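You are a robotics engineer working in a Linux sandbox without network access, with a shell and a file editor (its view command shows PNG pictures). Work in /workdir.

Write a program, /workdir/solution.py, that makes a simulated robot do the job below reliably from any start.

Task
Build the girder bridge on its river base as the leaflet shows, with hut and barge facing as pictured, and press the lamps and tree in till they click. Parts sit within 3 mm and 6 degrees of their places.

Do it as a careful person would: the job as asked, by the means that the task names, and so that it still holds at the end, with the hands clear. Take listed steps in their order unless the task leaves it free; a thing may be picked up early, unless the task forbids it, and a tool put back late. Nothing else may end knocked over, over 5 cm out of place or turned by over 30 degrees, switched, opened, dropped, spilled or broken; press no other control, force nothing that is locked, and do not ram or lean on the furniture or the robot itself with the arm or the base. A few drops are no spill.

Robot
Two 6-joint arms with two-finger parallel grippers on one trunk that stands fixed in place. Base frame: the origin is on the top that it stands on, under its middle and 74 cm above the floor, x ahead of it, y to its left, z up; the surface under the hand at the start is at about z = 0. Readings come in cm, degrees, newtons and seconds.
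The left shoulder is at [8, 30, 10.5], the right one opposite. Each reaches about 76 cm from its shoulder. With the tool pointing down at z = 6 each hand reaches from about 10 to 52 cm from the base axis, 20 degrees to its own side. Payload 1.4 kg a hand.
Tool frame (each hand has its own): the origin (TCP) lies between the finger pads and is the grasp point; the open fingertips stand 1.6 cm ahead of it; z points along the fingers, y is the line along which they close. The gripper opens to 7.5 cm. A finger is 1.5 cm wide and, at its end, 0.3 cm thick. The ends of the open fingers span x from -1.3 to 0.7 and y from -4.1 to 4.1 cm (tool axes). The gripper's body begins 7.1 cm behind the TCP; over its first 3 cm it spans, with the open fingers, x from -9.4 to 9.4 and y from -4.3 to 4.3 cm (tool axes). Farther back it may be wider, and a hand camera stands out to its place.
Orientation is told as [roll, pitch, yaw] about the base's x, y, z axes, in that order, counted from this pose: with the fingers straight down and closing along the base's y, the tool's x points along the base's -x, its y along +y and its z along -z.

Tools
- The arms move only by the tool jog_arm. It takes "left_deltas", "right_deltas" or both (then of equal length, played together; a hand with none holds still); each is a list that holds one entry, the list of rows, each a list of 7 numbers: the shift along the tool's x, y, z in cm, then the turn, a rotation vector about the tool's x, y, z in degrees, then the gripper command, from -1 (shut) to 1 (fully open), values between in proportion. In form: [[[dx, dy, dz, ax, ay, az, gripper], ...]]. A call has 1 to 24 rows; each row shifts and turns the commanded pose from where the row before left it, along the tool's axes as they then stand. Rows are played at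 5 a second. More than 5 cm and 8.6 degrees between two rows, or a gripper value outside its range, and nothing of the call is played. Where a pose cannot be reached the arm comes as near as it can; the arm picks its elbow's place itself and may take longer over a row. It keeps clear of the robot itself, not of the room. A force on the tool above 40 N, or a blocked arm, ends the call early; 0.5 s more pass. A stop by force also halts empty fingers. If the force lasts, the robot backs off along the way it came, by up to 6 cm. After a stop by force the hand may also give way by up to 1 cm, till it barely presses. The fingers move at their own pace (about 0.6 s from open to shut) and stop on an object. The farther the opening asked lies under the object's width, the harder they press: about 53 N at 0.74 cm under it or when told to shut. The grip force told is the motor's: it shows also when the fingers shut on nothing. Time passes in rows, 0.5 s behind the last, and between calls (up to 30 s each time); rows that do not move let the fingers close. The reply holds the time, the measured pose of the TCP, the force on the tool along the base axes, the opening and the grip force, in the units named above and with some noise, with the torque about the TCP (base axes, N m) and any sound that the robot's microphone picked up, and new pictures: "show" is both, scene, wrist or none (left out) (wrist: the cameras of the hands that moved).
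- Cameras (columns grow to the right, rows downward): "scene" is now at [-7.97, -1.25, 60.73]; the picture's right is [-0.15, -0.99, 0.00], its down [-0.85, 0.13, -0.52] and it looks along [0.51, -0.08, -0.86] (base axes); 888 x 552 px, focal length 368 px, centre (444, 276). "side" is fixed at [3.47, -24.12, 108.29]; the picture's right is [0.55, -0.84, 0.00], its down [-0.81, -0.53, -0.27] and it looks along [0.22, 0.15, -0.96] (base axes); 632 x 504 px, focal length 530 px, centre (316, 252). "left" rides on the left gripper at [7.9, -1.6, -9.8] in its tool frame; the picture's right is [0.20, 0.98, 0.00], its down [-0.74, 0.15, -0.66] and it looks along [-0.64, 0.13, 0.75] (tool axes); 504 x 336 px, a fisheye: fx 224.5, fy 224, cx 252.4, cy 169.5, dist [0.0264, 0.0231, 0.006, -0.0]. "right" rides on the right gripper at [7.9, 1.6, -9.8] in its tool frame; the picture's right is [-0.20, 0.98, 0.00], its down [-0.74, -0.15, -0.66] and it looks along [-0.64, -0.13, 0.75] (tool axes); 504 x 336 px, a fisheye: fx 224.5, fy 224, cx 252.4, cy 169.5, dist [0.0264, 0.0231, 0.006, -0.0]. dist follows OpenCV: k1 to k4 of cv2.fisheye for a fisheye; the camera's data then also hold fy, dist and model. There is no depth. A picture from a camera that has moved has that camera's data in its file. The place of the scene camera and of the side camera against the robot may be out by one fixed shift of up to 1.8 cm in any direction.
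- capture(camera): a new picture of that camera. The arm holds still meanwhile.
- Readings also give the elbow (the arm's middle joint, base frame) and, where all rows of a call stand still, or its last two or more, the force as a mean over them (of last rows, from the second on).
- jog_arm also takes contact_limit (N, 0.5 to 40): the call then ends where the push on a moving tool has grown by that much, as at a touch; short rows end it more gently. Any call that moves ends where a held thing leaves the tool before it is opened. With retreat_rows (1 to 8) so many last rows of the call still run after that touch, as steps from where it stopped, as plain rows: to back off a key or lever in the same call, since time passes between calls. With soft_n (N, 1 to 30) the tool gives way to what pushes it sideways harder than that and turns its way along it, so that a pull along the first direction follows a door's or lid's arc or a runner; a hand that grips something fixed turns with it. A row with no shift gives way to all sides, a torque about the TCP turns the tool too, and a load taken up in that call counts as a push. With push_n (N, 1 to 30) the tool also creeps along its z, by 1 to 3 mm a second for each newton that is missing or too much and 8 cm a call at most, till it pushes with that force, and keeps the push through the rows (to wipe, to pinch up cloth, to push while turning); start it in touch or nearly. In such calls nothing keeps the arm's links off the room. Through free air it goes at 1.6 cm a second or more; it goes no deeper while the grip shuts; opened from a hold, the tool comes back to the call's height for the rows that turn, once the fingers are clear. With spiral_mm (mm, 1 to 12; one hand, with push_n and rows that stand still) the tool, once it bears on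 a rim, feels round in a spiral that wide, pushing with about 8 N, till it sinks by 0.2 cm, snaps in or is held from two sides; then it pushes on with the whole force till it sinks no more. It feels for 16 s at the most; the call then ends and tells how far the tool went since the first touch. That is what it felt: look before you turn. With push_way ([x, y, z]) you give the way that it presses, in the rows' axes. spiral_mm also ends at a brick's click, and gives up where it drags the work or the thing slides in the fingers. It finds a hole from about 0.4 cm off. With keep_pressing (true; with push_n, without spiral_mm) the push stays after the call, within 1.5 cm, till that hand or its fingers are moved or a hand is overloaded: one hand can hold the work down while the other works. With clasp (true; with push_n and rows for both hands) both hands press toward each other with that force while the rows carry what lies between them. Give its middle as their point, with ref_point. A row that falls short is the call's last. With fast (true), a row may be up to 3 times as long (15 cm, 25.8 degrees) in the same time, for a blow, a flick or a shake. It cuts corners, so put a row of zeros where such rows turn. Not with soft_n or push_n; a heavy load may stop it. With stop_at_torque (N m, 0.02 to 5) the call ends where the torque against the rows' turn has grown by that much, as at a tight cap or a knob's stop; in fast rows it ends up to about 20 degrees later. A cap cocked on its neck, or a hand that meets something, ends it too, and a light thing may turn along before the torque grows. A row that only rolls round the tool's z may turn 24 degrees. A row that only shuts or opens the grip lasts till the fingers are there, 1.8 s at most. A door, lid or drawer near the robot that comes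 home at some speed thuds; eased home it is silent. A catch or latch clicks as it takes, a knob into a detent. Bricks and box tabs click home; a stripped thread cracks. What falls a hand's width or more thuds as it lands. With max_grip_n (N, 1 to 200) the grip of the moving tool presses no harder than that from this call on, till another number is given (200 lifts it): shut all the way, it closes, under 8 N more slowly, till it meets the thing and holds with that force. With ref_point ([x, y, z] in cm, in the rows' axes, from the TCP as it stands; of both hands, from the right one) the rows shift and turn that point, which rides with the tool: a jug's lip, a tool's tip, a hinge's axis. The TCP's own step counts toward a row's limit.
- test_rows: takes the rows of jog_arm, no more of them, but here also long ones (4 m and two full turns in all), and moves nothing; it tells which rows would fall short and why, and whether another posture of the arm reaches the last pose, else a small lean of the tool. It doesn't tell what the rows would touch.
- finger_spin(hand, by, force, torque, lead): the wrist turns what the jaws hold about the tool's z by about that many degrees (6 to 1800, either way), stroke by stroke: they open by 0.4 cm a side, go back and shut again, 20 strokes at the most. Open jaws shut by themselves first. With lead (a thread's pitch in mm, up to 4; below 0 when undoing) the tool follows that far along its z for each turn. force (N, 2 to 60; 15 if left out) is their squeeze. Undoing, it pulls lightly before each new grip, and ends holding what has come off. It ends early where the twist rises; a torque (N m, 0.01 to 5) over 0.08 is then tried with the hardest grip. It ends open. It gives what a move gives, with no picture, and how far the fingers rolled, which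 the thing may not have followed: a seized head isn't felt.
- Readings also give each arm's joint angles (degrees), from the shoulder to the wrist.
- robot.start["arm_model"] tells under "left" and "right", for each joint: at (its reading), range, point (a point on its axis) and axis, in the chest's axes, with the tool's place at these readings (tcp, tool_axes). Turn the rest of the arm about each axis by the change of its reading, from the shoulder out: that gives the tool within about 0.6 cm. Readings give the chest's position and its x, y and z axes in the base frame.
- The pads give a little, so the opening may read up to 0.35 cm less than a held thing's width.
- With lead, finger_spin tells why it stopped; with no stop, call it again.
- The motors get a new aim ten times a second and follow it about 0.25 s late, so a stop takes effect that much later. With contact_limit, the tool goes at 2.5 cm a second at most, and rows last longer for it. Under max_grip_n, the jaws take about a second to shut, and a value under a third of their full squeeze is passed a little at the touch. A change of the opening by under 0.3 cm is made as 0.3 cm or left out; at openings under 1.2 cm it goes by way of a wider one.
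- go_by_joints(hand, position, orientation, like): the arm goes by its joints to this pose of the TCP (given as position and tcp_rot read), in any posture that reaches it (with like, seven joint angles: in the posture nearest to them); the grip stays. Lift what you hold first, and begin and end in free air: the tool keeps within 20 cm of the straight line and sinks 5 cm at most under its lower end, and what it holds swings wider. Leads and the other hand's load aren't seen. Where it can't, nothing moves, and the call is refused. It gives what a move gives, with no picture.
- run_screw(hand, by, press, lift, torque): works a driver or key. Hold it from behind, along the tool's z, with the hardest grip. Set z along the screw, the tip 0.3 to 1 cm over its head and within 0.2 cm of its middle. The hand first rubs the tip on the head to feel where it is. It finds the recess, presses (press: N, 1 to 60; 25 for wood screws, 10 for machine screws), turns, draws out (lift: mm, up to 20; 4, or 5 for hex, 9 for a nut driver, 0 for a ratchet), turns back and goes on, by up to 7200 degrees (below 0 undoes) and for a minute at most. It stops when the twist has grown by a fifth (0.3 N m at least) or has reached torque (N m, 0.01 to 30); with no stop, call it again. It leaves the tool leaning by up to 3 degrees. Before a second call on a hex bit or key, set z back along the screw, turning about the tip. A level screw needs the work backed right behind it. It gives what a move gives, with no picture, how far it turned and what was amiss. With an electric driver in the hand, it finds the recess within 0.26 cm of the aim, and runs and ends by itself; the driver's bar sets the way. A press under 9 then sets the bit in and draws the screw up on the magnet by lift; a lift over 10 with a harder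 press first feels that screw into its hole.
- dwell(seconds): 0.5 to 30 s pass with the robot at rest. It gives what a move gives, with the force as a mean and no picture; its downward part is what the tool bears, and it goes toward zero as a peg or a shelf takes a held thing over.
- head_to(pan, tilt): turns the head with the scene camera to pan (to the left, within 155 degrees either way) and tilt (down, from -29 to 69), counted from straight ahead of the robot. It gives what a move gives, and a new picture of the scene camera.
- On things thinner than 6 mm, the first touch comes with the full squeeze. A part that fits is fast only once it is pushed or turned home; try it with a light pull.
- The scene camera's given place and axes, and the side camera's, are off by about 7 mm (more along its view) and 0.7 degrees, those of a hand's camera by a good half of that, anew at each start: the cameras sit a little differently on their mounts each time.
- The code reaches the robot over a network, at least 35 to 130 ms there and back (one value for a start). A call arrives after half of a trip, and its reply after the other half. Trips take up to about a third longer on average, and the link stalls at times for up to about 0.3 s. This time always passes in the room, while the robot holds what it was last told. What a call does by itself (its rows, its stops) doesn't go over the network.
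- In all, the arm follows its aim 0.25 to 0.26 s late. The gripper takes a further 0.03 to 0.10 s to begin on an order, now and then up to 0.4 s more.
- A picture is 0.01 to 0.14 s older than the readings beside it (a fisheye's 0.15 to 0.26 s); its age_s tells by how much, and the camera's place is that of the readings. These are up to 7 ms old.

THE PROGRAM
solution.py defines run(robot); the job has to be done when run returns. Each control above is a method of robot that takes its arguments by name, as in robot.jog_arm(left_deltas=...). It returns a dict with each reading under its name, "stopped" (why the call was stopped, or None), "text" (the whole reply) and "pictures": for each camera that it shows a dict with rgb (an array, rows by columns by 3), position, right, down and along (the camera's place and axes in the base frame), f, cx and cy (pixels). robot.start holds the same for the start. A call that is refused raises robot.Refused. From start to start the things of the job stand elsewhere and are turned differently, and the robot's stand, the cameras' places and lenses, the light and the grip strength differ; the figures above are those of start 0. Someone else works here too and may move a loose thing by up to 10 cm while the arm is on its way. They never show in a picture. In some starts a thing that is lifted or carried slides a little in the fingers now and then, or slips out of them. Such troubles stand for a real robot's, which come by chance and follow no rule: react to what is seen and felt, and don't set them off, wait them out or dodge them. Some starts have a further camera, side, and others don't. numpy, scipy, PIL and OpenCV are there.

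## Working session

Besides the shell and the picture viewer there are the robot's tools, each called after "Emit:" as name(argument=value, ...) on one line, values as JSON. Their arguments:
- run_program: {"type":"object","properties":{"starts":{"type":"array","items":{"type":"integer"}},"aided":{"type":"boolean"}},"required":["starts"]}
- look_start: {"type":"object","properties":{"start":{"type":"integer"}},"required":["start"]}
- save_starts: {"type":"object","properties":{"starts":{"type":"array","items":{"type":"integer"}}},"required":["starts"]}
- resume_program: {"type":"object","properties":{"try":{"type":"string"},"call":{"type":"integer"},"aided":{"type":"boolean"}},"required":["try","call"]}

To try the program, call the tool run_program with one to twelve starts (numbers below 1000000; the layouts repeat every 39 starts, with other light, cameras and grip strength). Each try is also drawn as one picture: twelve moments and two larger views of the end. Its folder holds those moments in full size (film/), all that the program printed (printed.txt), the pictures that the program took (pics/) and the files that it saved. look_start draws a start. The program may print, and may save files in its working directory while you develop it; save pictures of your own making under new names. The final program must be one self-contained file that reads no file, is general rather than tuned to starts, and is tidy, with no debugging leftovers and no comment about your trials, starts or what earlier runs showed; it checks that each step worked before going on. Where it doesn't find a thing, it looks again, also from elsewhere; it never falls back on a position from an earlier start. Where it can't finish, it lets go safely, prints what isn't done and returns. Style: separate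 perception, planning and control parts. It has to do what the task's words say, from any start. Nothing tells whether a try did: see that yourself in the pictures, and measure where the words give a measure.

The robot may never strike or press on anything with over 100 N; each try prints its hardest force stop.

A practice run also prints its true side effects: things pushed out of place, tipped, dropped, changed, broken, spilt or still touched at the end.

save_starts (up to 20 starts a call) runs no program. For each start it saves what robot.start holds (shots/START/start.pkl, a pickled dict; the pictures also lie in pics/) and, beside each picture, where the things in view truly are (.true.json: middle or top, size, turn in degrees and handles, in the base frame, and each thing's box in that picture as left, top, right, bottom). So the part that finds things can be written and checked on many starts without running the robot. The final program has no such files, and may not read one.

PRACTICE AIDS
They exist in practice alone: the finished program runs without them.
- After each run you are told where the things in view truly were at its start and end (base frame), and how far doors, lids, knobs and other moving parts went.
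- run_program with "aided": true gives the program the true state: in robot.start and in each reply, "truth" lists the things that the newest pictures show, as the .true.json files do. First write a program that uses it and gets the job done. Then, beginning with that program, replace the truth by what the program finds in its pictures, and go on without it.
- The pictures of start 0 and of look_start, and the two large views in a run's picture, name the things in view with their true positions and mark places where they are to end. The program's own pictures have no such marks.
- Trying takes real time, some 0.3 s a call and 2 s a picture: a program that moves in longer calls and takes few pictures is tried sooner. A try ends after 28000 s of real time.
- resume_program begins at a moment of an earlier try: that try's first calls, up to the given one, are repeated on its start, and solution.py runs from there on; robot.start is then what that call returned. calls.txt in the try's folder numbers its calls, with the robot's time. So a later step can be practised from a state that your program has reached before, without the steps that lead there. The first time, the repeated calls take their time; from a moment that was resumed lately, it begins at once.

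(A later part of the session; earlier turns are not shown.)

View /workdir/v/a.png

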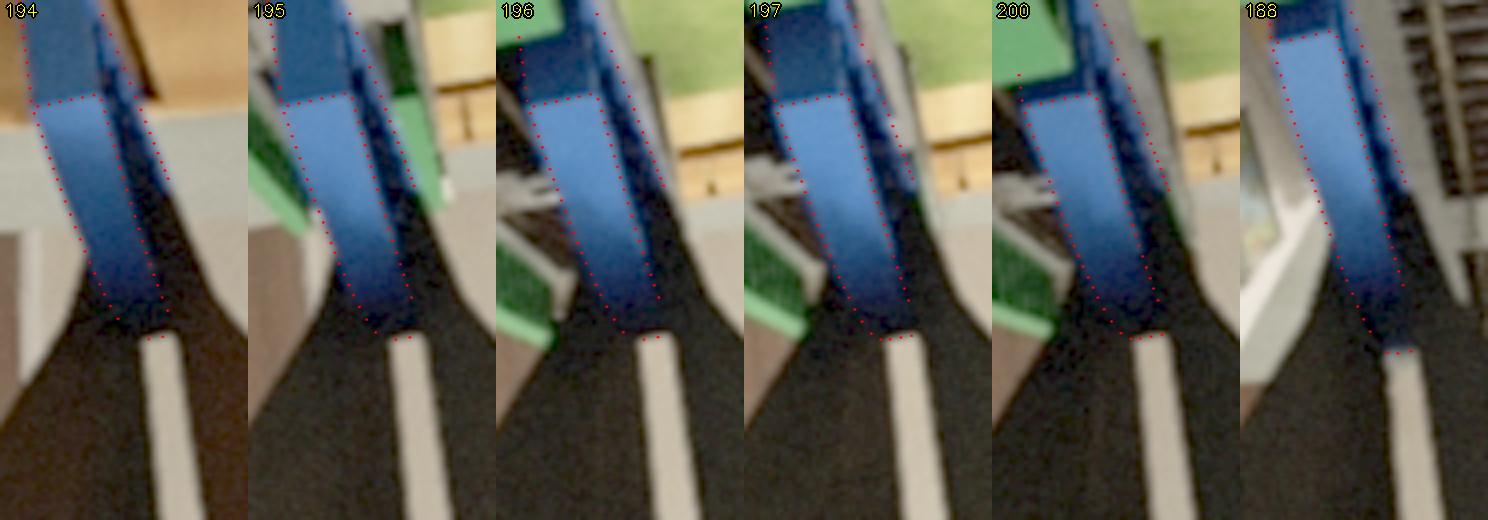

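```bash
cd /workdir && wc -l src/*.py && cat src/e_track.py
```

```text
   254 src/a_geom.py
   281 src/b_kit.py
   170 src/c_arm.py
    78 src/c_world.py
   219 src/d_view.py
   174 src/e_track.py
   256 src/f_find.py
   553 src/g_plan.py
   152 src/h_rig.py
   125 src/i_survey.py
   199 src/j_hand.py
   152 src/k_build.py
  2613 total
LANDMARKS = Group([(shape, np.eye(4)) for shape in (BASE, RACKS, BOARD)])

SEEN, SEEN_IN_HAND = 0.34, 0.28


def carried(doubt, pose, into):
    """A covariance given in the axes of one pose, in the axes of another."""
    carry = adjoint(inverse(into) @ pose)
    return carry @ doubt @ carry.T


def blur_levels(view, doubt, pose, radius):
    """The scales, coarse to fine, at which edges must be sought for a body whose pose has this covariance."""
    reach = math.sqrt(np.trace(doubt[:3, :3]) + radius ** 2 * np.trace(doubt[3:, 3:]) / 3)
    pixels = reach / np.linalg.norm(pose[:3, 3] - view.eye) * view.focal[0]
    return (5, 3, 1.7, 1, 1) if pixels > 11 else (3, 1.7, 1, 1) if pixels > 6 else (1.7, 1, 1)


def fit_landmarks(world, view):
    """Fits base, racks and board; the result is the identity if the view's pose is right. None if they don't show."""
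    sights = [(view, world.bodies([shape for shape, _ in LANDMARKS.members]))]
    rough = math.sqrt(np.trace(view.doubt[3:, 3:]) + np.trace(view.doubt[:3, :3]) / 600) * view.focal[0] > 3.5
    fits = [Fit(LANDMARKS, np.eye(4), carried(2 * view.doubt, view.pose, np.eye(4)), sights,
                (5, 3, 1.7, 1, 1) if rough else (2, 1, 1), most=520) for _ in range(3 if rough else 1)]
    best = max(fits, key=lambda fit: fit.quality)
    return best if best.quality > 0.42 and best.support > 120 else None


def scene_view(world, picture):
    """The view for a picture of the head's camera, or None. The first one that shows the kit places the robot."""
    view, first = View(picture), world.head is None
    told = view.pose
    if first:
        kit = find_kit(view)
        if kit is None:
            return None
        world.place_robot(inverse(kit))
    view.pose, view.doubt = (world.stand @ told, doubt_of(1.4, 0.9)) if first else (world.head @ told, doubt_of(0.3, 0.4))
    fit = fit_landmarks(world, view)
    if fit:
        view.pose, view.doubt = inverse(fit.pose) @ view.pose, doubt_of(0.1, 0.15)
        world.head = view.pose @ inverse(told)
        if first:
            yaw = turn(2, untwist(world.head)[5])
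            world.place_robot(shift(*(view.eye - apply(yaw, told[:3, 3]))[:2]) @ yaw)
    return None if world.head is None else view


def wrist_view(world, arm, picture, bent=False):
    """The view for a picture of a hand's camera. Unless a push bends the arm, it improves the model of its errors."""
    view = View(picture)
    if not arm.finger_sightings:
        arm.told_mount = inverse(arm.told_tool(arm.joints)) @ view.pose
    arm.joints = arm.told_joints(view.pose @ inverse(arm.told_mount))
    view.pose, view.doubt = arm.tool @ arm.mount, arm.camera_doubt()
    if arm.load:
        arm.load.pose = arm.tool @ arm.hold
    elif len(arm.finger_sightings) < 10:
        fingers = Group([(shape, inverse(arm.tool) @ pose) for shape, pose in arm.bodies() if shape in FINGERS])
        doubt = carried(2 * arm.covariance[Arm.MOUNT, Arm.MOUNT] + doubt_of(0.05, 0.1), view.pose, arm.tool)
        fit = Fit(fingers, arm.tool, doubt, [(view, world.bodies(FINGERS))], (4, 2, 1, 1))
        if fit.quality > 0.5:
            seen = inverse(fit.pose) @ view.pose
            arm.learn_mount(seen, adjoint(seen).T @ fit.information @ adjoint(seen))
            view.pose, view.doubt = arm.tool @ arm.mount, arm.camera_doubt()
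    view.doubt = view.doubt + bent * doubt_of(0.12, 0.6)
    fit = fit_landmarks(world, view)
    if fit:
        seen = inverse(fit.pose) @ view.pose
        if not bent:
            arm.learn_camera(seen, adjoint(seen).T @ fit.information @ adjoint(seen))
        view.pose, view.doubt = arm.tool @ arm.mount, carried(2 * fit.covariance, np.eye(4), seen)
        view.kit, view.anchored = view.pose @ inverse(seen), True
        if arm.load:
            arm.load.pose = arm.tool @ arm.hold
    return view


def slots_for(kind):
    return RACK_SLOTS if kind in GIRDERS else HOLDER_HOLES + BASE_HOLES if kind.round else []


def expect_resting(world, part, view, slide, spin):
    """The pose in which a view should show a part that is to be gripped, and the covariance of that pose."""
    kind, guess = part.kind, view.kit @ part.pose
    for slot in slots_for(kind):
        if lies_at(kind, part.pose, slot, 0.8, 14) and not world.holder(part):
            return (seat_offset(world, None, slot, view) @ kind.nearest_twin(slot, part.pose),
                    doubt_of((0.08, 0.08, 0.05), (3, 3, 3) if kind.round else (5, 0.4, 0.8)))
    level = any(abs(guess[2, :3] @ (rest @ twin)[2, :3]) > 0.998 for rest in kind.rests for twin in kind.symmetries)
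    rise, tip = (slide, spin) if world.holder(part) else (0.1, 1.5) if level else (0.2, 3.0)
    return guess, carried(doubt_of((slide, slide, rise), (tip, tip, spin)), shift(*part.centre), guess)


def refit_resting(world, part, view, slide=0.4, spin=5.0):
    """Measures anew a part that rests near its known pose, or is in the other hand. Tells whether it was seen."""
    guess, doubt = expect_resting(world, part, view, slide, spin)
    fit = fit_part(part.kind, guess, doubt + carried(view.doubt, view.pose, guess), view, world.bodies([part]), 2)
    if fit.lit_quality < SEEN:
        return False
    part.pose, part.slack = fit.pose, min(part.slack, 0.2)
    if holder := world.holder(part):
        holder.hold = inverse(holder.tool) @ fit.pose
    return True


def fit_part(kind, guess, doubt, view, others, tries=1, most=420, start=None):
    if kind.round:
        doubt = doubt * np.outer(*[(1, 1, 1, 1, 1, 0.01)] * 2)
    levels = blur_levels(view, doubt, guess, kind.shape.radius)
    fits = [Fit(kind.shape, guess, doubt, [(view, others)], levels, start, most) for _ in range(tries)]
    return max(fits, key=lambda fit: fit.quality)


def refit_held(world, arm, view):
    """Measures how the part sits in the fingers. Tells whether it was seen.

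    It is taken to have slid only if that suits the picture clearly better, and the more so, the larger the slide.
    """
    part, guess, bodies = arm.load, arm.tool @ arm.firm_hold, world.bodies([arm.load])

    def fit(slide, sink, swing, tries, start=None):
        doubt = (carried(doubt_of((slide, 0.05, slide), swing), arm.tool @ shift(*FINGERTIP), guess)
                 + carried(doubt_of((0, 0, sink), 0), np.eye(4), guess))
        return fit_part(part.kind, guess, doubt, view, bodies, tries, start=start)

    best = fit(0.1, 0, (1, 2, 1), 1, arm.tool @ arm.hold)
    for margin, *freedom in ((0.05, 0.12, 0.4, (1, 3, 1), 2), (0.08, 0.4, 0, (1, 9, 1), 2),
                             (0.12, 1.0, 0, (1, 22, 1), 5), (0.12, 0.4, 0, (5, 12, 15), 3)):
        if best.quality < part.clarity - margin:
            slid = fit(*freedom)
            if slid.quality > best.quality + margin and slid.lit_quality > SEEN + 0.6 * margin:
                best, arm.firm_hold = slid, inverse(arm.tool) @ slid.pose
    if best.lit_quality < SEEN_IN_HAND:
        return False
    part.pose, part.clarity, arm.hold = best.pose, max(best.quality, 0.5), inverse(arm.tool) @ best.pose
    return True


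def seat_offset(world, seat, pose, view):
    """How what carries a part in this pose, in a seat, slot or hole, lies against the plan in this view."""
    hosts = [world.seated(host) for host in seat.hosts] if seat else []
    ground = BASE if pose[1, 3] < BASE.high[1] else RACKS
    members = [(host.kind.shape, host.pose) for host in hosts] or [(ground, np.eye(4))]
    carriers, guess = Group([(shape, inverse(pose) @ place) for shape, place in members]), view.kit @ pose
    doubt = carried(view.doubt, view.pose, guess) + doubt_of((0.08, 0.08, 0.03), (0.2, 0.2, 0.8))
    fit = Fit(carriers, guess, doubt, [(view, world.bodies(hosts or [members[0][0]]))], (1.5, 1, 1))
    seen = fit.support > 40 and fit.lit_quality > (0.26 if fit.support > 300 else 0.42)
    return fit.pose @ inverse(pose) if seen else view.kit


def misfit(kind, pose, target):
    """How far a part's foot is beside its place, and how far its lowest and highest corner are above it."""
    foot = kind.shape.points[kind.shape.points[:, 2] < 0.01]
    offsets = apply(kind.nearest_twin(pose, target), foot) - apply(target, foot)
    return np.abs(offsets[:, :2]).max(), offsets[:, 2].min(), offsets[:, 2].max()


def lies_at(kind, pose, target, tolerance, degrees=6):
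    return (distance(apply(pose, kind.shape.centre), apply(target, kind.shape.centre)) < tolerance
            and angle_between(kind.nearest_twin(pose, target), target) < degrees * DEG)


def is_seated(world, part, seat, view):
    """Whether a view shows a part to sit in its seat, and the right way round."""
    kind, target = part.kind, seat_offset(world, seat, seat.pose, view) @ seat.pose
    fit = fit_part(kind, target, doubt_of(0.2, 2.5), view, world.bodies([part]), 2)
    if fit.lit_quality < SEEN + 0.03 or not lies_at(kind, fit.pose, target, 0.28):
        return False
    if len(kind.symmetries) > 1:
        return True
    patch = Patch.around(world, view, apply(target, kind.shape.centre), [part])
    right, wrong = (Sighting(patch, kind, pose, 0.4).score for pose in (fit.pose, target @ turn(2, math.pi)))
    return wrong < (0.85 if kind is HUT else 1) * right
```

```bash
cd /workdir && cat src/j_hand.py
```

```text
class Insertion:
    """Lines a load up over its socket and lowers it home. If it lands on the rim, it is lifted to try a bit aside.

    A girder, which the hand's camera sees edge on, is tried along its slot, and rather inside of it than outside.
    """

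    AROUND = np.array([(0, 0), (0, 0), (0.16, 0.16), (-0.16, -0.16), (0.16, -0.16), (-0.16, 0.16)])
    ALONG = np.array([(0.03, 0), (0.06, 0), (0.03, 0.12), (0.03, -0.12), (0.14, 0), (0.03, 0.28), (0.03, -0.28),
                      (-0.08, 0)])

    def __init__(self, rig, arm, wanted, seat):
        self.rig, self.arm, self.part, self.kind = rig, arm, arm.load, arm.load.kind
        self.wanted, self.seat, self.target = wanted, seat, wanted

    def perform(self):
        girder, inward = self.kind in GIRDERS, np.sign(BRIDGE_X - self.wanted[0, 3])
        lower = self.slip_in if girder else self.press_in if self.kind.round else self.push_in
        self.rig.clicked = False
        for aside in self.ALONG * (inward, 1) if girder else self.AROUND:
            self.line_up(aside, self.kind.lift - 0.8, 0.085 if girder else 0.11)
            if lower(aside):
                self.rig.ease(self.arm)
                return
            self.rig.lift(self.arm, shift(z=self.kind.lift - 0.4) @ self.arm.tool)
        raise Setback(f"the {self.kind.name} does not go in")

    def tool_at(self, aside, height):
        return shift(*aside, height) @ self.target @ inverse(self.arm.hold)

    def measure(self, aside=(0, 0), bent=True):
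        """Finds load and socket in one picture, and gives their misfit."""
        world, view = self.rig.world, self.rig.look(self.arm, bent)
        if not refit_held(world, self.arm, view) and not bent:
            raise Setback(f"the {self.kind.name} is not clearly seen in the hand")
        target = seat_offset(world, self.seat, self.wanted, view) @ self.wanted
        self.target = self.kind.nearest_twin(target, self.part.pose) if self.kind.round else target
        return misfit(self.kind, self.part.pose, shift(*aside) @ self.target)

    def line_up(self, aside, height, tolerance):
        """Each correction comes down from above, so that the joints' friction acts as it will in lowering."""
        for _ in range(6):
            self.rig.slide(self.arm, self.tool_at(aside, height + 0.7), self.tool_at(aside, height), pace=0.35)
            beside, lowest, _ = self.measure(aside, bent=False)
            if beside < tolerance and lowest > self.kind.depth:
                break

    def slip_in(self, aside):
        """Lowers a girder with hardly any push, as that might tip the deck. Tells whether it has gone in."""
        tool = self.tool_at(aside, 0.3)
        for low_enough in (0.66, 0.55):
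            self.rig.slide(self.arm, tool, pace=0.2)
            beside, *heights = self.measure(aside)
            if beside > 0.4 or np.mean(heights) > low_enough:
                return False
            tool = shift(z=-max(np.mean(heights), 0.05)) @ self.arm.tool
        return True

    def push_in(self, aside):
        """Lowers a loosely fitting part until it is home or the push grows. Tells whether it has gone in."""
        for share, depth, low_enough in ((1, 0.1, 0.12), (0, 0.12, 0.28), (0, 0.25, 0.28)):
            self.rig.slide(self.arm, self.tool_at(share * aside, -depth), pace=0.25)
            push = self.rig.force(self.arm)[2]
            beside, lowest, highest = self.measure()
            if beside < 0.25 and highest < (0.45 if push > 7 else low_enough):
                return True
            if lowest > 0.5 or push > 12:
                break
        return False

    def press_in(self, aside):
        """Sets a pin into its hole, and presses it if it is held low and from above. Tells whether it is in."""
        def is_in(low_enough):
            beside, lowest, _ = self.measure()
            return beside < 0.5 and lowest + 0.015 * self.rig.force(self.arm)[2] < low_enough

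        self.rig.slide(self.arm, self.tool_at(aside, -0.15), pace=0.25)
        if not (self.rig.clicked or is_in(0.5)):
            return False
        if self.arm.tool[2, 2] < -0.8 and self.arm.tool[2, 3] - self.target[2, 3] < 4.8:
            self.rig.press(self.arm)
        else:
            self.rig.slide(self.arm, self.tool_at((0, 0), -0.15), pace=0.25)
        return self.rig.clicked or is_in(0.42)


class Handler:
    """Takes parts up and puts them down, and checks each move in the picture of the hand's camera."""

    def __init__(self, rig):
        self.rig, self.world = rig, rig.world

    def take(self, part, stance, giving=None, lifting=True):
        """Grips a part and lifts it, or, with the stance of a giving arm, takes it over in the air."""
        rig, arm = self.rig, stance.arm
        if not giving:
            rig.make_way(arm)
        rig.travel(arm, arm.joints_for(shift(*stance.away) @ stance.tool), stance.gap)
        above = arm.tool
        try:
            self.close_on(part, stance)
            if lifting and not giving:
                rig.lift(arm, headroom(self.world, arm, shift(z=part.kind.lift) @ arm.tool))
        except Setback:
            arm.load = None
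            if not giving:
                part.question()
            rig.grip(arm, stance.gap)
            rig.slide(arm, above)
            raise
        if giving:
            self.let_go(giving)
            rig.park(giving.arm)
        refit_held(self.world, arm, rig.look(arm))

    def close_on(self, part, stance):
        rig, arm = self.rig, stance.arm

        def measured_tool(slide, spin):
            if not refit_resting(self.world, part, rig.look(arm), slide, spin) and not stance.in_air:
                raise Setback(f"the {part.kind.name} is not where it was")
            return part.kind.nearest_twin(part.pose, stance.rest) @ stance.reach

        tool = measured_tool(0.45, 5)
        rig.reach(arm, shift(*0.8 * stance.away) @ tool, tool, tolerance=0.3)
        tool = measured_tool(0.2, 2)
        rig.reach(arm, tool, tolerance=0.17)
        rig.grip(arm, 0)
        if not -0.58 < arm.gap - stance.width < 0.3:
            raise Setback(f"the fingers have not closed well on the {part.kind.name}")
        miss = untwist(inverse(tool) @ arm.tool) * (1, 0, 1, 0, 1, 0)
        arm.load, part.clarity = part, 0.62
        arm.hold = arm.firm_hold = inverse(stance.grasp @ twist(miss))

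    def carry(self, stance, rise):
        """Brings the load to where it is to be left, or so far above. Gives the pose in which it is to be left."""
        rig, arm = self.rig, stance.arm
        wanted = stance.tool @ inverse(stance.grasp)

        def require_planned_grasp():
            slid = stance.grasp @ arm.hold
            tip = apply(stance.grasp, FINGERTIP)
            if distance(apply(slid, tip), tip) > 0.55 or angle_between(slid, np.eye(4)) > 8 * DEG:
                raise Setback(f"the {arm.load.kind.name} has slid in the fingers")

        require_planned_grasp()
        rig.make_way(arm)
        tool = shift(z=rise) @ wanted @ inverse(arm.hold)
        rig.travel(arm, arm.joints_for(headroom(self.world, arm, tool) if rise else tool))
        if not refit_held(self.world, arm, rig.look(arm)) and not stance.in_air:
            raise Setback(f"the {arm.load.kind.name} is not clearly seen in the hand")
        require_planned_grasp()
        return wanted

    def put(self, stance, seat=None):
        """Leaves the load on the ground, in a slot or in its seat."""
        rig, arm = self.rig, stance.arm
        part = arm.load
        wanted = self.carry(stance, part.kind.lift)
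        above = arm.tool
        try:
            if seat or part.kind in GIRDERS:
                Insertion(rig, arm, wanted, seat).perform()
            else:
                tool = wanted @ inverse(arm.hold)
                rig.slide(arm, shift(z=0.8) @ tool, still=0)
                rig.slide(arm, shift(z=-0.15) @ tool, pace=0.25)
        except Setback:
            if arm.gap > 0.12:
                rig.lift(arm, above)
            raise
        self.leave(stance)

    def press_home(self, part, stance):
        """Presses anew a part that stands in its hole. It is not drawn out, as the river base might come along."""
        self.take(part, stance, lifting=False)
        self.rig.press(stance.arm)
        self.leave(stance)

    def leave(self, stance):
        stance.arm.load.pose, stance.arm.load.clarity = stance.rest, 0.0
        self.let_go(stance)

    def let_go(self, stance):
        stance.arm.load = None
        self.rig.grip(stance.arm, stance.gap)
        self.rig.slide(stance.arm, shift(*stance.away) @ stance.arm.tool, pace=0.7)

    def release(self, arm):
        """Lowers the load by feel on to free ground, however it lies in the fingers, and lets it go."""
        rig, part, tools = self.rig, arm.load, plan_release(self.world, arm)
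        if tools is None:
            raise Setback(f"there is no room to put the {part.kind.name} down")
        rig.make_way(arm)
        rig.travel(arm, arm.joints_for(tools[0]))
        rig.slide(arm, tools[1], pace=0.3, contact_limit=9)
        arm.load, part.pose = None, part.kind.settled(part.pose)
        part.question()
        rig.grip(arm, WIDEST)
        rig.slide(arm, tools[0])
```

```bash
cd /workdir && cat src/d_view.py | sed -n 120,219p; cat dev/rl.py; cat dev/xlog.py; cat dev/t77.py | head -60
```

```text
        steps = np.diff(shade(paint, upward) @ View.OPPONENT.T, axis=1)
        distance = 1 / (nearness + 1e-6) - 0.25 * own
        steps *= np.where(distance[:, 1:] < distance[:, :-1], own[:, 1:], own[:, :-1])[..., None]
        usable = np.linalg.norm(steps[:, self.TAPS // 2 - 1], axis=1) > 22
        padded = np.pad(steps, ((0, 0), (1, 1), (0, 0))).astype(np.float32)
        return cv2.filter2D(padded, -1, self.SMOOTH, borderType=cv2.BORDER_CONSTANT), usable

    def _compare(self, view, expected, tangent, coarseness):
        """The match at each offset. A step between other colours, as shadows make them, counts for less."""
        width = expected.shape[1]
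        half = self.REACH + (width + 1) // 2
        across = (np.arange(2 * half) - half + 0.5) * self.step
        lines = self.pixels[:, None] + across[:, None] * self.normal[:, None]
        sideways = np.array([-1.0, 0, 1.0])[:, None, None, None] * coarseness * tangent[:, None]
        colours = view.sample((lines + sideways).reshape(-1, 2 * half, 2), 0.55 * math.sqrt(coarseness ** 2 - 1))
        colours = colours.reshape(3, -1, 2 * half, 3).mean(axis=0)
        self.light = np.clip((colours[:, half - 6:half + 6].max(axis=(1, 2)) - 20) / 60, 0.15, 1)
        steps = np.diff(colours @ View.OPPONENT.T, axis=1)
        taper = np.hanning(width + 4)[2:-2].astype(np.float32)
        windows = np.lib.stride_tricks.sliding_window_view
        product = np.einsum("nocw,nwc->no", windows(steps, width, axis=1), expected * taper[:, None])
        seen = windows(np.sum(steps ** 2, axis=2), width, axis=1) @ taper
        wanted = (np.sum(expected ** 2, axis=2) @ taper)[:, None]
        as_painted = np.maximum(product / np.sqrt(wanted * (seen + 25 + 0.05 * wanted)), 0) ** 2
        bump = np.pad(self.SMOOTH[0], 2)
        any_step = np.sum((windows(steps, width, axis=1) @ (bump * taper)) ** 2, axis=2) / (bump ** 2 @ taper)
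        return as_painted + 0.6 * np.maximum(any_step / (seen + 25) - as_painted, 0)

    def score(self, twists, blur):
        """How well the picture agrees with each of many small moves of the body."""
        table = cv2.GaussianBlur(self.match, (0, 1), blur) * (1 + blur / 2.5) ** 0.8 if blur else self.match
        table = np.pad(table, ((0, 0), (1, 1)), constant_values=0.1)
        offsets = (twists @ self.jacobian.T / self.step + self.REACH + 1.5).astype(int)
        return table.ravel()[np.clip(offsets, 0, table.shape[1] - 1) + np.arange(self.count) * table.shape[1]] @ self.weight

    def peaks(self, move):
        """For each point: the offset in pixels of the nearest matching edge, and how far it is to be trusted."""
        aim = self.jacobian @ move / self.step + self.REACH
        before, here, after = self.match[:, :-2], self.match[:, 1:-1], self.match[:, 2:]
        bend = np.minimum(before + after - 2 * here, -1e-6)
        place = np.arange(1, 2 * self.REACH) + np.clip((before - after) / (2 * bend), -1, 1)
        trust = ((here >= before) & (here > after)) * here / (1 + ((place - aim[:, None]) / 1.8) ** 2) ** 2
        rows, best = np.arange(self.count), trust.argmax(axis=1)
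        return (place[rows, best] - self.REACH) * self.step, trust[rows, best]


class Fit:
    """A body's pose fitted to its edges in some views, starting from a guess and that guess's covariance.

    sights are (view, other bodies) pairs. The result has pose, information (what the pictures alone tell,
    in the body's axes), covariance, support (the number of edge points), quality (0 to 1), and lit_quality,
    in which edges that lie in the dark count for little.
    """

    PIXEL_NOISE = 0.5

    def __init__(self, shape, guess, doubt, sights, levels=(1.0, 1.0), start=None, most=420):
        self.pose = guess if start is None else start
        self.information, self.covariance = np.zeros((6, 6)), doubt
        stiffness = np.linalg.inv(doubt)
        for number, level in enumerate(levels):
            found = [Edges(view, shape, self.pose, others, level, most) for view, others in sights]
            self.edges = [edges for edges in found if edges.count]
            self.support = sum(edges.count * edges.thinning for edges in self.edges)
            if self.support < 6:
                self.quality = self.lit_quality = 0.0
                continue
            home = untwist(inverse(self.pose) @ guess)
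            searching = number == 0 or level != levels[number - 1]
            move = self._search(home, doubt * 0.3 ** number, stiffness) if searching else np.zeros(6)
            self.pose = self.pose @ twist(self._settle(move, home, stiffness))

    def _search(self, home, doubt, stiffness):
        """A narrowing random search for the move that suits the pictures best."""
        mean, spread = np.zeros(6), doubt
        for blur in (3.0, 2.2, 1.5, 1.0, 0.6):
            moves = mean + RANDOM.standard_normal((260, 6)) @ np.linalg.cholesky(spread).T
            moves[0], moves[1] = mean, 0
            scores = sum(edges.score(moves, blur) for edges in self.edges)
            scores -= 0.25 * np.sum((moves - home) @ stiffness * (moves - home), axis=1)
            best = moves[np.argsort(-scores)[:16]]
            mean = best[:5].mean(axis=0)
            spread = (best - mean).T @ (best - mean) / len(best) + 0.02 * spread
        return best[0]

    def _settle(self, move, home, stiffness):
        """Robust least squares on the nearest matching edges."""
        for _ in range(5):
            information, pull, trusts = np.zeros((6, 6)), np.zeros(6), []
            for edges in self.edges:
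                offsets, trust = edges.peaks(move)
                weighted = edges.jacobian.T * (trust * edges.weight / (2 * edges.step * self.PIXEL_NOISE) ** 2)
                information, pull = information + weighted @ edges.jacobian, pull + weighted @ offsets
                trusts.append([trust, edges.weight, edges.light])
            self.covariance = np.linalg.inv(information + stiffness)
            move = self.covariance @ (pull + stiffness @ home)
        trust, weight, light = np.hstack(trusts)
        self.quality, self.lit_quality = np.average(trust, weights=weight), np.average(trust, weights=weight * light)
        self.information = information
        return move
"""read run logs"""
from sim0 import *
KN={k.name:k for k in KINDS};SN={s.name:s for s in SEATS}
def shots(run):
    f=open(glob.glob(f'/workdir/runs/{run}/log.pkl')[0],'rb');L=[]
    while True:
        try: L.append(pickle.load(f))
        except Exception: return L
def rn(a):
    r,s=a.split('_');return '%03d_start%s'%(int(r),s)
def world_of(d):
    w=World([Arm(h,a['told_mount']) for h,a in zip(HANDS,d['arms'])]);w.place_robot(d['stand']);w.head=d['head'];w.wary=d['wary']
    for n,P,sure,slack,seat in d['parts']:
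        p=Part(KN[n],P);p.sure,p.slack,p.seat=sure,slack,SN.get(seat);w.parts.append(p)
    for a,x in zip(w.arms,d['arms']):
        a.__dict__.update(x);a.load=None if x['load'] is None else w.parts[x['load']]
    return w
def pic_of(e):
    p=dict(e['pic']);p['rgb']=cv2.imdecode(np.frombuffer(p['rgb'],np.uint8),1);return p
def restore(e):
    v=View(pic_of(e))
    for k in('pose','kit','doubt','anchored'):
        if k in e: setattr(v,k,e[k])
    return world_of(e['world']),v
def dots(im,v,shape,pose,others,z,off,col):
    e=Edges(v,shape,pose,others,1,900)
    if e.count:
        for p in (e.pixels-off+.5)*z-.5: cv2.circle(im,tuple((p*16).astype(int)),11,col,-1,cv2.LINE_AA,4)
def crop(v,c,w,h,z):
    off=np.clip(c-np.array([w/2,h/2]),0,np.maximum(v.size-[w,h],0)).astype(int)
    im=v.rgb[off[1]:off[1]+h,off[0]:off[0]+w,::-1];im=(255*(im/255)**.8).astype(np.uint8);return cv2.resize(im,None,fx=z,fy=z,interpolation=cv2.INTER_CUBIC),off
def draw(e,i):
    w,v=restore(e);f=[x for x in e['fits'] if x[0] in KN];f=max(f,key=lambda x:x[2]) if f else None
    if 'z' in i: z=2.4;im,off=crop(v,v.project(apply(f[1],KN[f[0]].shape.centre)) if f else v.middle,210,140,z)
    else: z=1 if v.fisheye else 1.135;im,off=crop(v,v.middle,*v.size,z)
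    if 'p' not in i:
        for p in w.parts:
            if f and p.kind.name==f[0] and p is min([q for q in w.parts if q.kind is p.kind],key=lambda q:distance(q.pose[:3,3],f[1][:3,3])): p.pose=f[1];p.hot=1
        for p in w.parts: dots(im,v,p.kind.shape,p.pose if hasattr(p,'hot') else v.kit@p.pose,w.bodies([p]),z,off,(0,0,255) if hasattr(p,'hot') else (0,255,255) if p.sure else (255,255,0))
        dots(im,v,LANDMARKS,v.kit,w.bodies([s for s,_ in LANDMARKS.members]),z,off,(255,0,255))
    return lab(im,f"{i} {f[0]} {f[2]:.2f}" if f else str(i))
if __name__=='__main__':
    ims=[]
    for a in sys.argv[1:]:
        r,I=a.split(':');L=shots(rn(r))
        for i in I.split(','): ims.append(draw(L[int(i.strip('pz'))],i))
    big=max(i.shape[1] for i in ims)>600
    sheet([cv2.resize(i,(1008,672) if big else (504,336)) for i in ims],'/workdir/v/a.png',1 if len(ims)==1 else 2 if big or len(ims) in(2,4) else 3)
# ---- development logging
import pickle,time,traceback
np.set_printoptions(precision=2,suppress=True,linewidth=200,legacy='1.25')
CAP=[30,2400];LOG=open('log.txt','w');SHOTS=[];PK=open('log.pkl','wb');STATE=dict(n=0,quiet=0,e=None)
def log(*a,**k): print(*a,file=LOG,flush=True,**k)
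def tw(M): return untwist(M)/[.1,.1,.1,DEG,DEG,DEG]
def wrap(owner,name):
    def deco(f):
        g=globals();old=g[name] if owner is None else getattr(owner,name)
        new=lambda *a,**k:f(old,*a,**k)
        if owner is None: g[name]=new
        else: setattr(owner,name,new)
    return deco
def flush():
    if STATE['e']: pickle.dump(STATE['e'],PK);PK.flush();STATE['e']=None
def begin(w,pic,arm):
    flush();p=dict(pic);p['rgb']=cv2.imencode('.png',np.asarray(pic['rgb'],np.uint8))[1].tobytes();STATE['e']=e=dict(pic=p,fits=[],hand=arm and arm.hand)
    log('    picture',STATE['n'],e['hand'],'cpu %.0f'%time.process_time());STATE['n']+=1;return e
def snap(w):
    return dict(stand=w.stand,head=w.head,wary=w.wary,parts=[(p.kind.name,p.pose,p.sure,p.slack,p.seat and p.seat.name) for p in w.parts],
      arms=[dict(told_mount=a.told_mount,joints=a.joints,gap=a.gap,hold=a.hold,firm_hold=a.firm_hold,errors=a.errors,covariance=a.covariance,load=w.parts.index(a.load) if a.load in w.parts else None) for a in w.arms])
def finish(e,w,v):
    if v: e.update(pose=v.pose,kit=v.kit,doubt=v.doubt,anchored=v.anchored)
    e['world']=snap(w);return v
@wrap(None,'wrist_view')
def _(old,w,arm,pic,*a,**k): e=begin(w,pic,arm);return finish(e,w,old(w,arm,pic,*a,**k))
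@wrap(None,'scene_view')
def _(old,w,pic): e=begin(w,pic,None);return finish(e,w,old(w,pic))
@wrap(Fit,'__init__')
def _(old,self,shape,guess,*a,**k):
    old(self,shape,guess,*a,**k)
    if STATE['quiet']: return
    n=next((x.name for x in KINDS if x.shape is shape),'land' if shape is LANDMARKS else 'group')
    log('      fit',n,'q%.2f n%d/%.2f'%(self.quality,self.support,self.lit_quality),tw(inverse(guess)@self.pose));STATE['e']['fits'].append((n,self.pose,self.quality))
def quietly(f,*a,**k):
    STATE['quiet']+=1
    try: return f(*a,**k)
    finally: STATE['quiet']-=1
def pd(p): return '%s %s t%.0f'%(p.kind.name,p.centre.round(1),math.acos(np.clip(p.pose[2,2],-1,1))/DEG)
@wrap(None,'discover')
def _(old,w,*a):
    n=len(w.parts);quietly(old,w,*a)
    for p in w.parts[n:]: log('  FOUND',pd(p),'q%.2f'%p.clarity)
@wrap(None,'appraise')
def _(old,w,p,v):
    k=p.kind.name;r=quietly(old,w,p,v);log('  APPRAISE',len(p.views),k[:3],'->',pd(p),'trust %.2f lead %.2f'%r);return r
@wrap(None,'audit')
def _(old,w,v):
    b={p:p.clarity for p in w.loose()};quietly(old,w,v)
    for p in b:
        if not p.sure: log('  AUDIT',pd(p),'%.2f -> %.2f'%(b[p],p.clarity))
@wrap(Rig,'play')
def _(old,self,arm,joints=(),still=0,**o):
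    try: r=old(self,arm,joints,still,**o);return r
    finally:
        extra=[l for l in self.reply['text'].split('\n') if l and not l.startswith(('time_s','left_','right_','chest','head','stops so far')) and 'joints allow' not in l]
        log('   %.1f'%self.reply['time_s'],arm.hand[0],len(joints),*[k for k in o],'miss',(arm.tool-arm.links(joints[-1])[5])[:3,3]*10 if len(joints) else '','F',self.force(arm).round(),'gap',arm.gap,*(['NOTE']+extra if extra else []))
@wrap(Setback,'__init__')
def _(old,self,*a): old(self,*a);log('  SETBACK',*a);STATE['sb']=STATE.get('sb',0)+1
@wrap(Builder,'next_seat')
def _(old,self):
    if STATE.get('sb',0)>CAP[0] or self.rig.reply['time_s']>CAP[1]: log('  SETBACK cap');return None
    return old(self)
def dump(w):
    flush();pickle.dump(snap(w),open('end.pkl','wb'));log('cpu',time.process_time())
@wrap(None,'misfit')
def _(old,k,P,T): r=old(k,P,T);log('  misfit',np.array(r)*10,(P-T)[:3,3]*10,tw(inverse(T)@k.nearest_twin(P,T))[3:]);return r
@wrap(None,'is_seated')
def _(old,w,p,s,v): r=old(w,p,s,v);log('  SEATED' if r else '  UNSEATED',s.name);return r
@wrap(Builder,'execute')
def _(old,self,T,seat=None):
    if not T: return old(self,T,seat)
    log('PLAN',seat and seat.name,pd(T.part),'%.1f'%T.cost,*['%s%s(t%.0f w%.1f)'%(s.arm.hand[0],'*'*s.in_air,math.degrees(math.acos(-s.tool[2,2]*.999999)),s.width) if s else 'held' for s in T.chain],'t=%.0f'%self.rig.reply['time_s']);return old(self,T,seat)
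@wrap(Builder,'__init__')
def _(old,self,r): old(self,r);STATE['b']=self
_print=print
def print(*a,**k):
    if 'file' in k or not ':' in str(a[0]) or str(a[0]).startswith(('Not','Stop')): _print(*a,**k)
@wrap(None,'run')
def _(old,robot):
    try: old(robot)
    except Exception: t=[l for l in traceback.format_exc().split('\n') if l.strip(' ~^')];log(*t,sep='\n');print('EXC',*t[-3:],sep='\n')
    dump(STATE['b'].world)
"""at the last measure of each insertion: misfit with fitted hold vs the hold as gripped"""
from rl import *
import re
out=[]
for d in sorted(glob.glob('/workdir/runs/01[245]_start*')):
    L=shots(d.split('/')[-1]);pic=None;last=None;first=None
    for l in open(d+'/log.txt'):
        if 'picture' in l: pic=int(l.split()[1])
        elif l.startswith('PLAN'): plan=l;last=None;n=0
        elif 'misfit' in l: last=pic;n+=1
        elif ' SEATED' in l and last:
            e=L[last];W=e['world'];h=HANDS.index(e['hand']);a=W['arms'][h];w,v=restore(e);arm=w.arms[h];k=arm.load.kind
            j=last
            while L[j-1]['world']['arms'][h]['load'] is not None: j-=1
            grip=L[j]['world']['arms'][h]['firm_hold']
            g=[f for f in e['fits'] if f[0]=='group'][-1];f=max([f for f in e['fits'] if f[0]==k.name],key=lambda f:f[2])
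            out.append(dict(run=d.split('/')[-1],kind=k.name,seat=l.split('SEATED ')[1].strip(),tool=arm.tool,grip=grip,firm=a['firm_hold'],fit=f[1],target=g[1],q=g[2],n=n,pic=last,j=j,plan=plan,hand=e['hand']));last=None
pickle.dump(out,open('fin.pkl','wb'))
```

```bash
cd /workdir && cat src/h_rig.py src/k_build.py
```

```text
# ======================================================================================================
# Control
# ======================================================================================================

class Setback(Exception):
    """A step has not gone as planned, so the builder has to look and plan again."""


def told_tool(reply, hand):
    roll, pitch, yaw = np.array(reply[f"{hand}_tcp_rot"]) * DEG
    return shift(*reply[f"{hand}_position"]) @ turn(2, yaw) @ turn(1, pitch) @ turn(0, roll) @ turn(1, math.pi)


def within_reach(arm, joints):
    if arm.leeway(joints).min() < -12 * DEG:
        raise Setback("a pose is out of reach")
    return arm.feasible(joints)


class Rig:
    """Moves the robot, and keeps the world's arms in step with its readings."""

    GIVE = np.array([0.045, 0.045, 0.028])  # cm by which a command is shifted to take off a newton

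    def __init__(self, robot):
        self.robot = robot
        self.world = World([Arm(hand, inverse(told_tool(robot.start, hand)) @ View(robot.start["pictures"][hand]).pose)
                            for hand in HANDS])
        self.openings, self.clicked = dict.fromkeys(self.world.arms, WIDEST), False
        self.read(robot.start)

    def read(self, reply):
        self.reply = self.listen(reply)
        for arm in self.world.arms:
            arm.joints, arm.gap = arm.told_joints(told_tool(reply, arm.hand)), reply[f"{arm.hand}_finger_gap"]
            if arm.load:
                arm.load.pose = arm.tool @ arm.hold

    def listen(self, reply):
        for sound in re.findall("snap|click|pop", " ".join(re.findall("heard:.*", reply.get("text", "")))):
            self.clicked = sound != "pop"
        return reply

    def force(self, arm):
        """The force on the tool, in the kit's axes."""
        force = self.reply.get(f"{arm.hand}_mean force", self.reply[f"{arm.hand}_ft_force"])
        return arm.stand[:3, :3] @ force

    def play(self, arm, joints=(), still=0, **options):
        """Passes through the joint angles, one row each, and rests for some rows. Tells why it stopped, if it did."""
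        poses = arm.told_tool(np.vstack([arm.joints, *joints]))
        steps = [untwist(step) for step in inverse(poses[:-1]) @ poses[1:]] + [np.zeros(6)] * still
        rows = [[*step[:3].tolist(), *(step[3:] / DEG).tolist(), 2 * float(self.openings[arm]) / WIDEST - 1]
                for step in steps]
        for start in range(0, len(rows), 24):
            try:
                self.read(self.robot.jog_arm(**{f"{arm.hand}_deltas": [rows[start:start + 24]]}, **options))
            except self.robot.Refused as refusal:
                raise Setback(str(refusal)) from refusal
            if arm.load and arm.gap < 0.12:
                raise Setback(f"the {arm.load.kind.name} has left the fingers")
            trouble = self.reply["stopped"] or ("out of reach" if "out of reach" in self.reply["text"] else None)
            if trouble:
                return trouble
        return None

    def grip(self, arm, opening):
        if abs(opening - self.openings[arm]) > 0.05:
            self.openings[arm] = opening
            self.play(arm, still=2)

    def slide(self, arm, *tools, pace=1.0, still=2, **options):
        """Takes the tool through some poses on straight lines, at so many cm a row."""
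        poses = [arm.tool]
        for tool in tools:
            start, step = poses[-1], untwist(inverse(poses[-1]) @ tool)
            rows = math.ceil(max(np.linalg.norm(step[:3]) / pace, np.linalg.norm(step[3:]) / (4 * DEG), 1))
            poses += [start @ twist(step * row / rows) for row in range(1, rows + 1)]
        joints = arm.joints_for(np.array(poses))
        joints = joints[1:] + arm.joints - joints[0]
        return self.play(arm, within_reach(arm, joints), still, **options)

    def reach(self, arm, *tools, tolerance):
        """Slides, and then makes up for what the soft joints have left of the way."""
        for way in (tools, tools[-1:], tools[-1:]):
            if distance(arm.tool[:3, 3], tools[-1][:3, 3]) > tolerance:
                stopped = self.slide(arm, *way, pace=0.8)
                if stopped:
                    raise Setback(stopped)

    def lift(self, arm, tool):
        if self.slide(arm, shift(z=1) @ arm.tool, tool, pace=0.5, contact_limit=15):
            raise Setback(f"the {arm.load.kind.name} does not come up")

    def press(self, arm):
        """Presses the load down harder and harder, until it clicks or the push goes astray, and eases off again."""
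        for newtons in (15, 22, 29):
            self.play(arm, still=10, push_n=newtons, push_way=(-arm.tool[2, :3]).tolist())
            if self.clicked or np.linalg.norm(self.force(arm)[:2]) > 9:
                break
        self.ease(arm, UP)

    def ease(self, arm, axes=1):
        """Takes back what push there is on the tool, along all axes or only some."""
        for _ in range(9):
            force = axes * self.force(arm)
            if np.linalg.norm(force) > 6.5:
                self.slide(arm, shift(*self.GIVE * force) @ arm.tool, pace=0.25, still=3)

    def travel(self, arm, goal, opening=None):
        """Takes the arm to some joint angles on a free way. An empty hand arrives with the given opening."""
        if opening and opening < arm.gap and not arm.load:
            self.grip(arm, opening)
        path = Way(self.world, arm, within_reach(arm, goal)).shortest(5 if arm.load else 1)
        if path is None:
            raise Setback("there is no free way")
        self.follow(arm, path)
        if opening and not arm.load:
            self.grip(arm, opening)

    def follow(self, arm, path):
        for number, joints in enumerate(path, 1):
            poses = arm.told_tool(np.linspace(arm.joints, joints, 12))
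            effort = max(joint_distance(arm.joints, joints) / 6, angle_between(poses[1:], poses[:-1]).max() / DEG)
            rows = int((1.7 if arm.load else 1) * (effort + 2 * effort ** 0.5) + 1)
            shares = (1 - np.cos(np.linspace(0, math.pi, rows + 1)[1:, None])) / 2
            stopped = self.play(arm, arm.joints + shares * (joints - arm.joints), 2 * (number == len(path)), fast=True)
            if stopped:
                raise Setback(stopped)

    def unfold(self, arm):
        """Draws the hand up and in, and parks the arm. That needs no knowledge of the room."""
        self.follow(arm, [np.array([arm.joints[0], *TUCKED[0], 0]), arm.parked])

    def park(self, arm):
        if joint_distance(arm.joints, arm.parked) > 3:
            self.travel(arm, arm.parked)

    def make_way(self, arm):
        for other in self.world.arms:
            if other is not arm:
                self.park(other)

    def gaze(self, pan, tilt=57):
        self.read(self.robot.head_to(pan=float(pan), tilt=tilt))
        return scene_view(self.world, self.reply["pictures"]["scene"])

    def look(self, arm, bent=False):
        reply = self.listen(self.robot.capture(camera=arm.hand))
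        return wrist_view(self.world, arm, reply["pictures"][arm.hand], bent)


class Builder:
    """Fills the seats in the leaflet's order, and goes on from whatever a setback has left."""

    TRIES_PER_SEAT, TIME_LIMIT = 12, 6000

    def __init__(self, robot):
        self.rig = Rig(robot)
        self.world, self.surveyor, self.handler = self.rig.world, Surveyor(self.rig), Handler(self.rig)
        self.shunned, self.tries, self.unseen = [], dict.fromkeys(SEATS, 0), 0

    def build(self):
        self.surveyor.get_bearings()
        self.fill_seats()
        if not self.held_part():
            self.surveyor.review()
            self.fill_seats()

    def fill_seats(self):
        while (seat := self.next_seat()) and self.rig.reply["time_s"] < self.TIME_LIMIT:
            self.tries[seat] += 1
            try:
                self.fill(seat)
            except Setback as setback:
                print(f"{seat.name}: {setback}")

    def next_seat(self):
        return next((seat for seat in SEATS if not self.world.seated(seat) and self.tries[seat] < self.TRIES_PER_SEAT
                     and all(self.world.seated(host) for host in seat.hosts)), None)

    def held_part(self):
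        """The part that a hand still holds, if any. One that has left the fingers is put in doubt."""
        for arm in self.world.arms:
            if arm.load:
                part, arm.load = arm.load, None
                self.rig.play(arm, still=2)
                if arm.gap > 0.12:
                    arm.load = part
                    self.unseen = 0 if refit_held(self.world, arm, self.rig.look(arm)) else self.unseen + 1
                    return part
                part.pose = part.kind.settled(part.pose)
                part.question()
        self.unseen = 0
        return None

    def fill(self, seat):
        """Brings a part to the seat, or does what has to be done first."""
        world, held = self.world, self.held_part()
        if held:
            return self.go_on_with(held, seat)
        self.surveyor.update()
        parts = world.loose(seat.kind)
        for part in in_the_way(world, seat):
            if part not in parts:
                return self.execute(plan_setting_aside(world, part, self.shunned, [seat.pose[:3, 3]]))
            if part.kind.round and lies_at(part.kind, part.pose, seat.pose, 0.9, 14):
                return self.press_home(part, seat)
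            if lies_at(part.kind, part.pose, seat.pose, 0.6) and self.surveyor.inspect(part, seat):
                return part.settle_in(seat)
            parts = [part]
        transfer = plan_transfer(world, seat, parts, self.shunned)
        if transfer:
            return self.execute(transfer, seat)
        self.tries[seat] += 1 if parts else 3
        if not parts:
            raise Setback("the part is not to be found")
        return self.make_room(seat, parts)

    def make_room(self, seat, parts):
        """Picks up a part that lies awkwardly in whatever way it can, or else moves what crowds the parts or the seat."""
        for part in parts:
            if part.pose[2, 2] < 0.97 and (stance := self.fresh_grip(part)):
                return self.handler.take(part, stance)
        clearing = plan_clearing(self.world, [seat.pose[:3, 3], *(part.centre for part in parts)], parts, self.shunned)
        for part in parts:
            part.question()
        return self.execute(clearing)

    def go_on_with(self, held, seat):
        """Brings a part that is in a hand to the seat if it can, or else puts it down."""
        if self.unseen < 2:
            transfer = held.kind is seat.kind and plan_transfer(self.world, seat, [held], self.shunned)
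            if transfer:
                return self.execute(transfer, seat)
            transfer = plan_setting_aside(self.world, held, self.shunned)
            if transfer:
                return self.execute(transfer)
        return self.handler.release(self.world.holder(held))

    def execute(self, transfer, seat=None):
        if not transfer:
            raise Setback("there is no way to bring the part there")
        part, giving = transfer.part, None
        for number, stance in enumerate(transfer.chain):
            try:
                if number % 2 == 0:
                    if stance:
                        self.handler.take(part, stance, giving)
                    giving = None
                elif stance.in_air:
                    self.handler.carry(stance, 0)
                    giving = stance
                else:
                    final = seat if stance is transfer.chain[-1] else None
                    self.handler.put(stance, final)
                    self.confirm(part, final, self.rig.look(stance.arm))
            except Setback:
                self.shunned.append((stance.arm, stance.tool))
                raise

    def fresh_grip(self, part):
        """A stance for gripping a part where it is, if possible unlike the earlier ones; None if there is none."""
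        stance = plan_grip(self.world, part, self.shunned)
        self.shunned += [(stance.arm, stance.tool)] if stance else []
        return stance

    def press_home(self, part, seat):
        part.pose = seat.pose
        stance = self.fresh_grip(part)
        if not stance:
            return self.make_room(seat, [part])
        self.handler.press_home(part, stance)
        return self.confirm(part, seat, self.rig.look(stance.arm))

    def confirm(self, part, seat, view):
        """Checks that a part that has been let go rests where it should. Lamps and tree must also have clicked."""
        if seat and (self.rig.clicked if part.kind.round else self.surveyor.inspect(part, seat, view)):
            part.settle_in(seat)
        elif (seat and not part.kind.round) or not refit_resting(self.world, part, view):
            part.question()
            raise Setback(f"the {part.kind.name} does not rest where it was put")

    def withdraw(self):
        """Puts down what is still in a hand, and parks both arms."""
        for _ in range(3):
            try:
                held = self.held_part()
                if held:
                    self.handler.release(self.world.holder(held))
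                return self.rig.make_way(None)
            except Setback as setback:
                print(f"withdrawing: {setback}")


def run(robot):
    builder = Builder(robot)
    try:
        builder.build()
    except Setback as setback:
        print(f"Stopped: {setback}")
    builder.withdraw()
    undone = [seat.name for seat in SEATS if not builder.world.seated(seat)]
    print("Not done: " + ", ".join(undone) if undone else "The bridge is built.")
```

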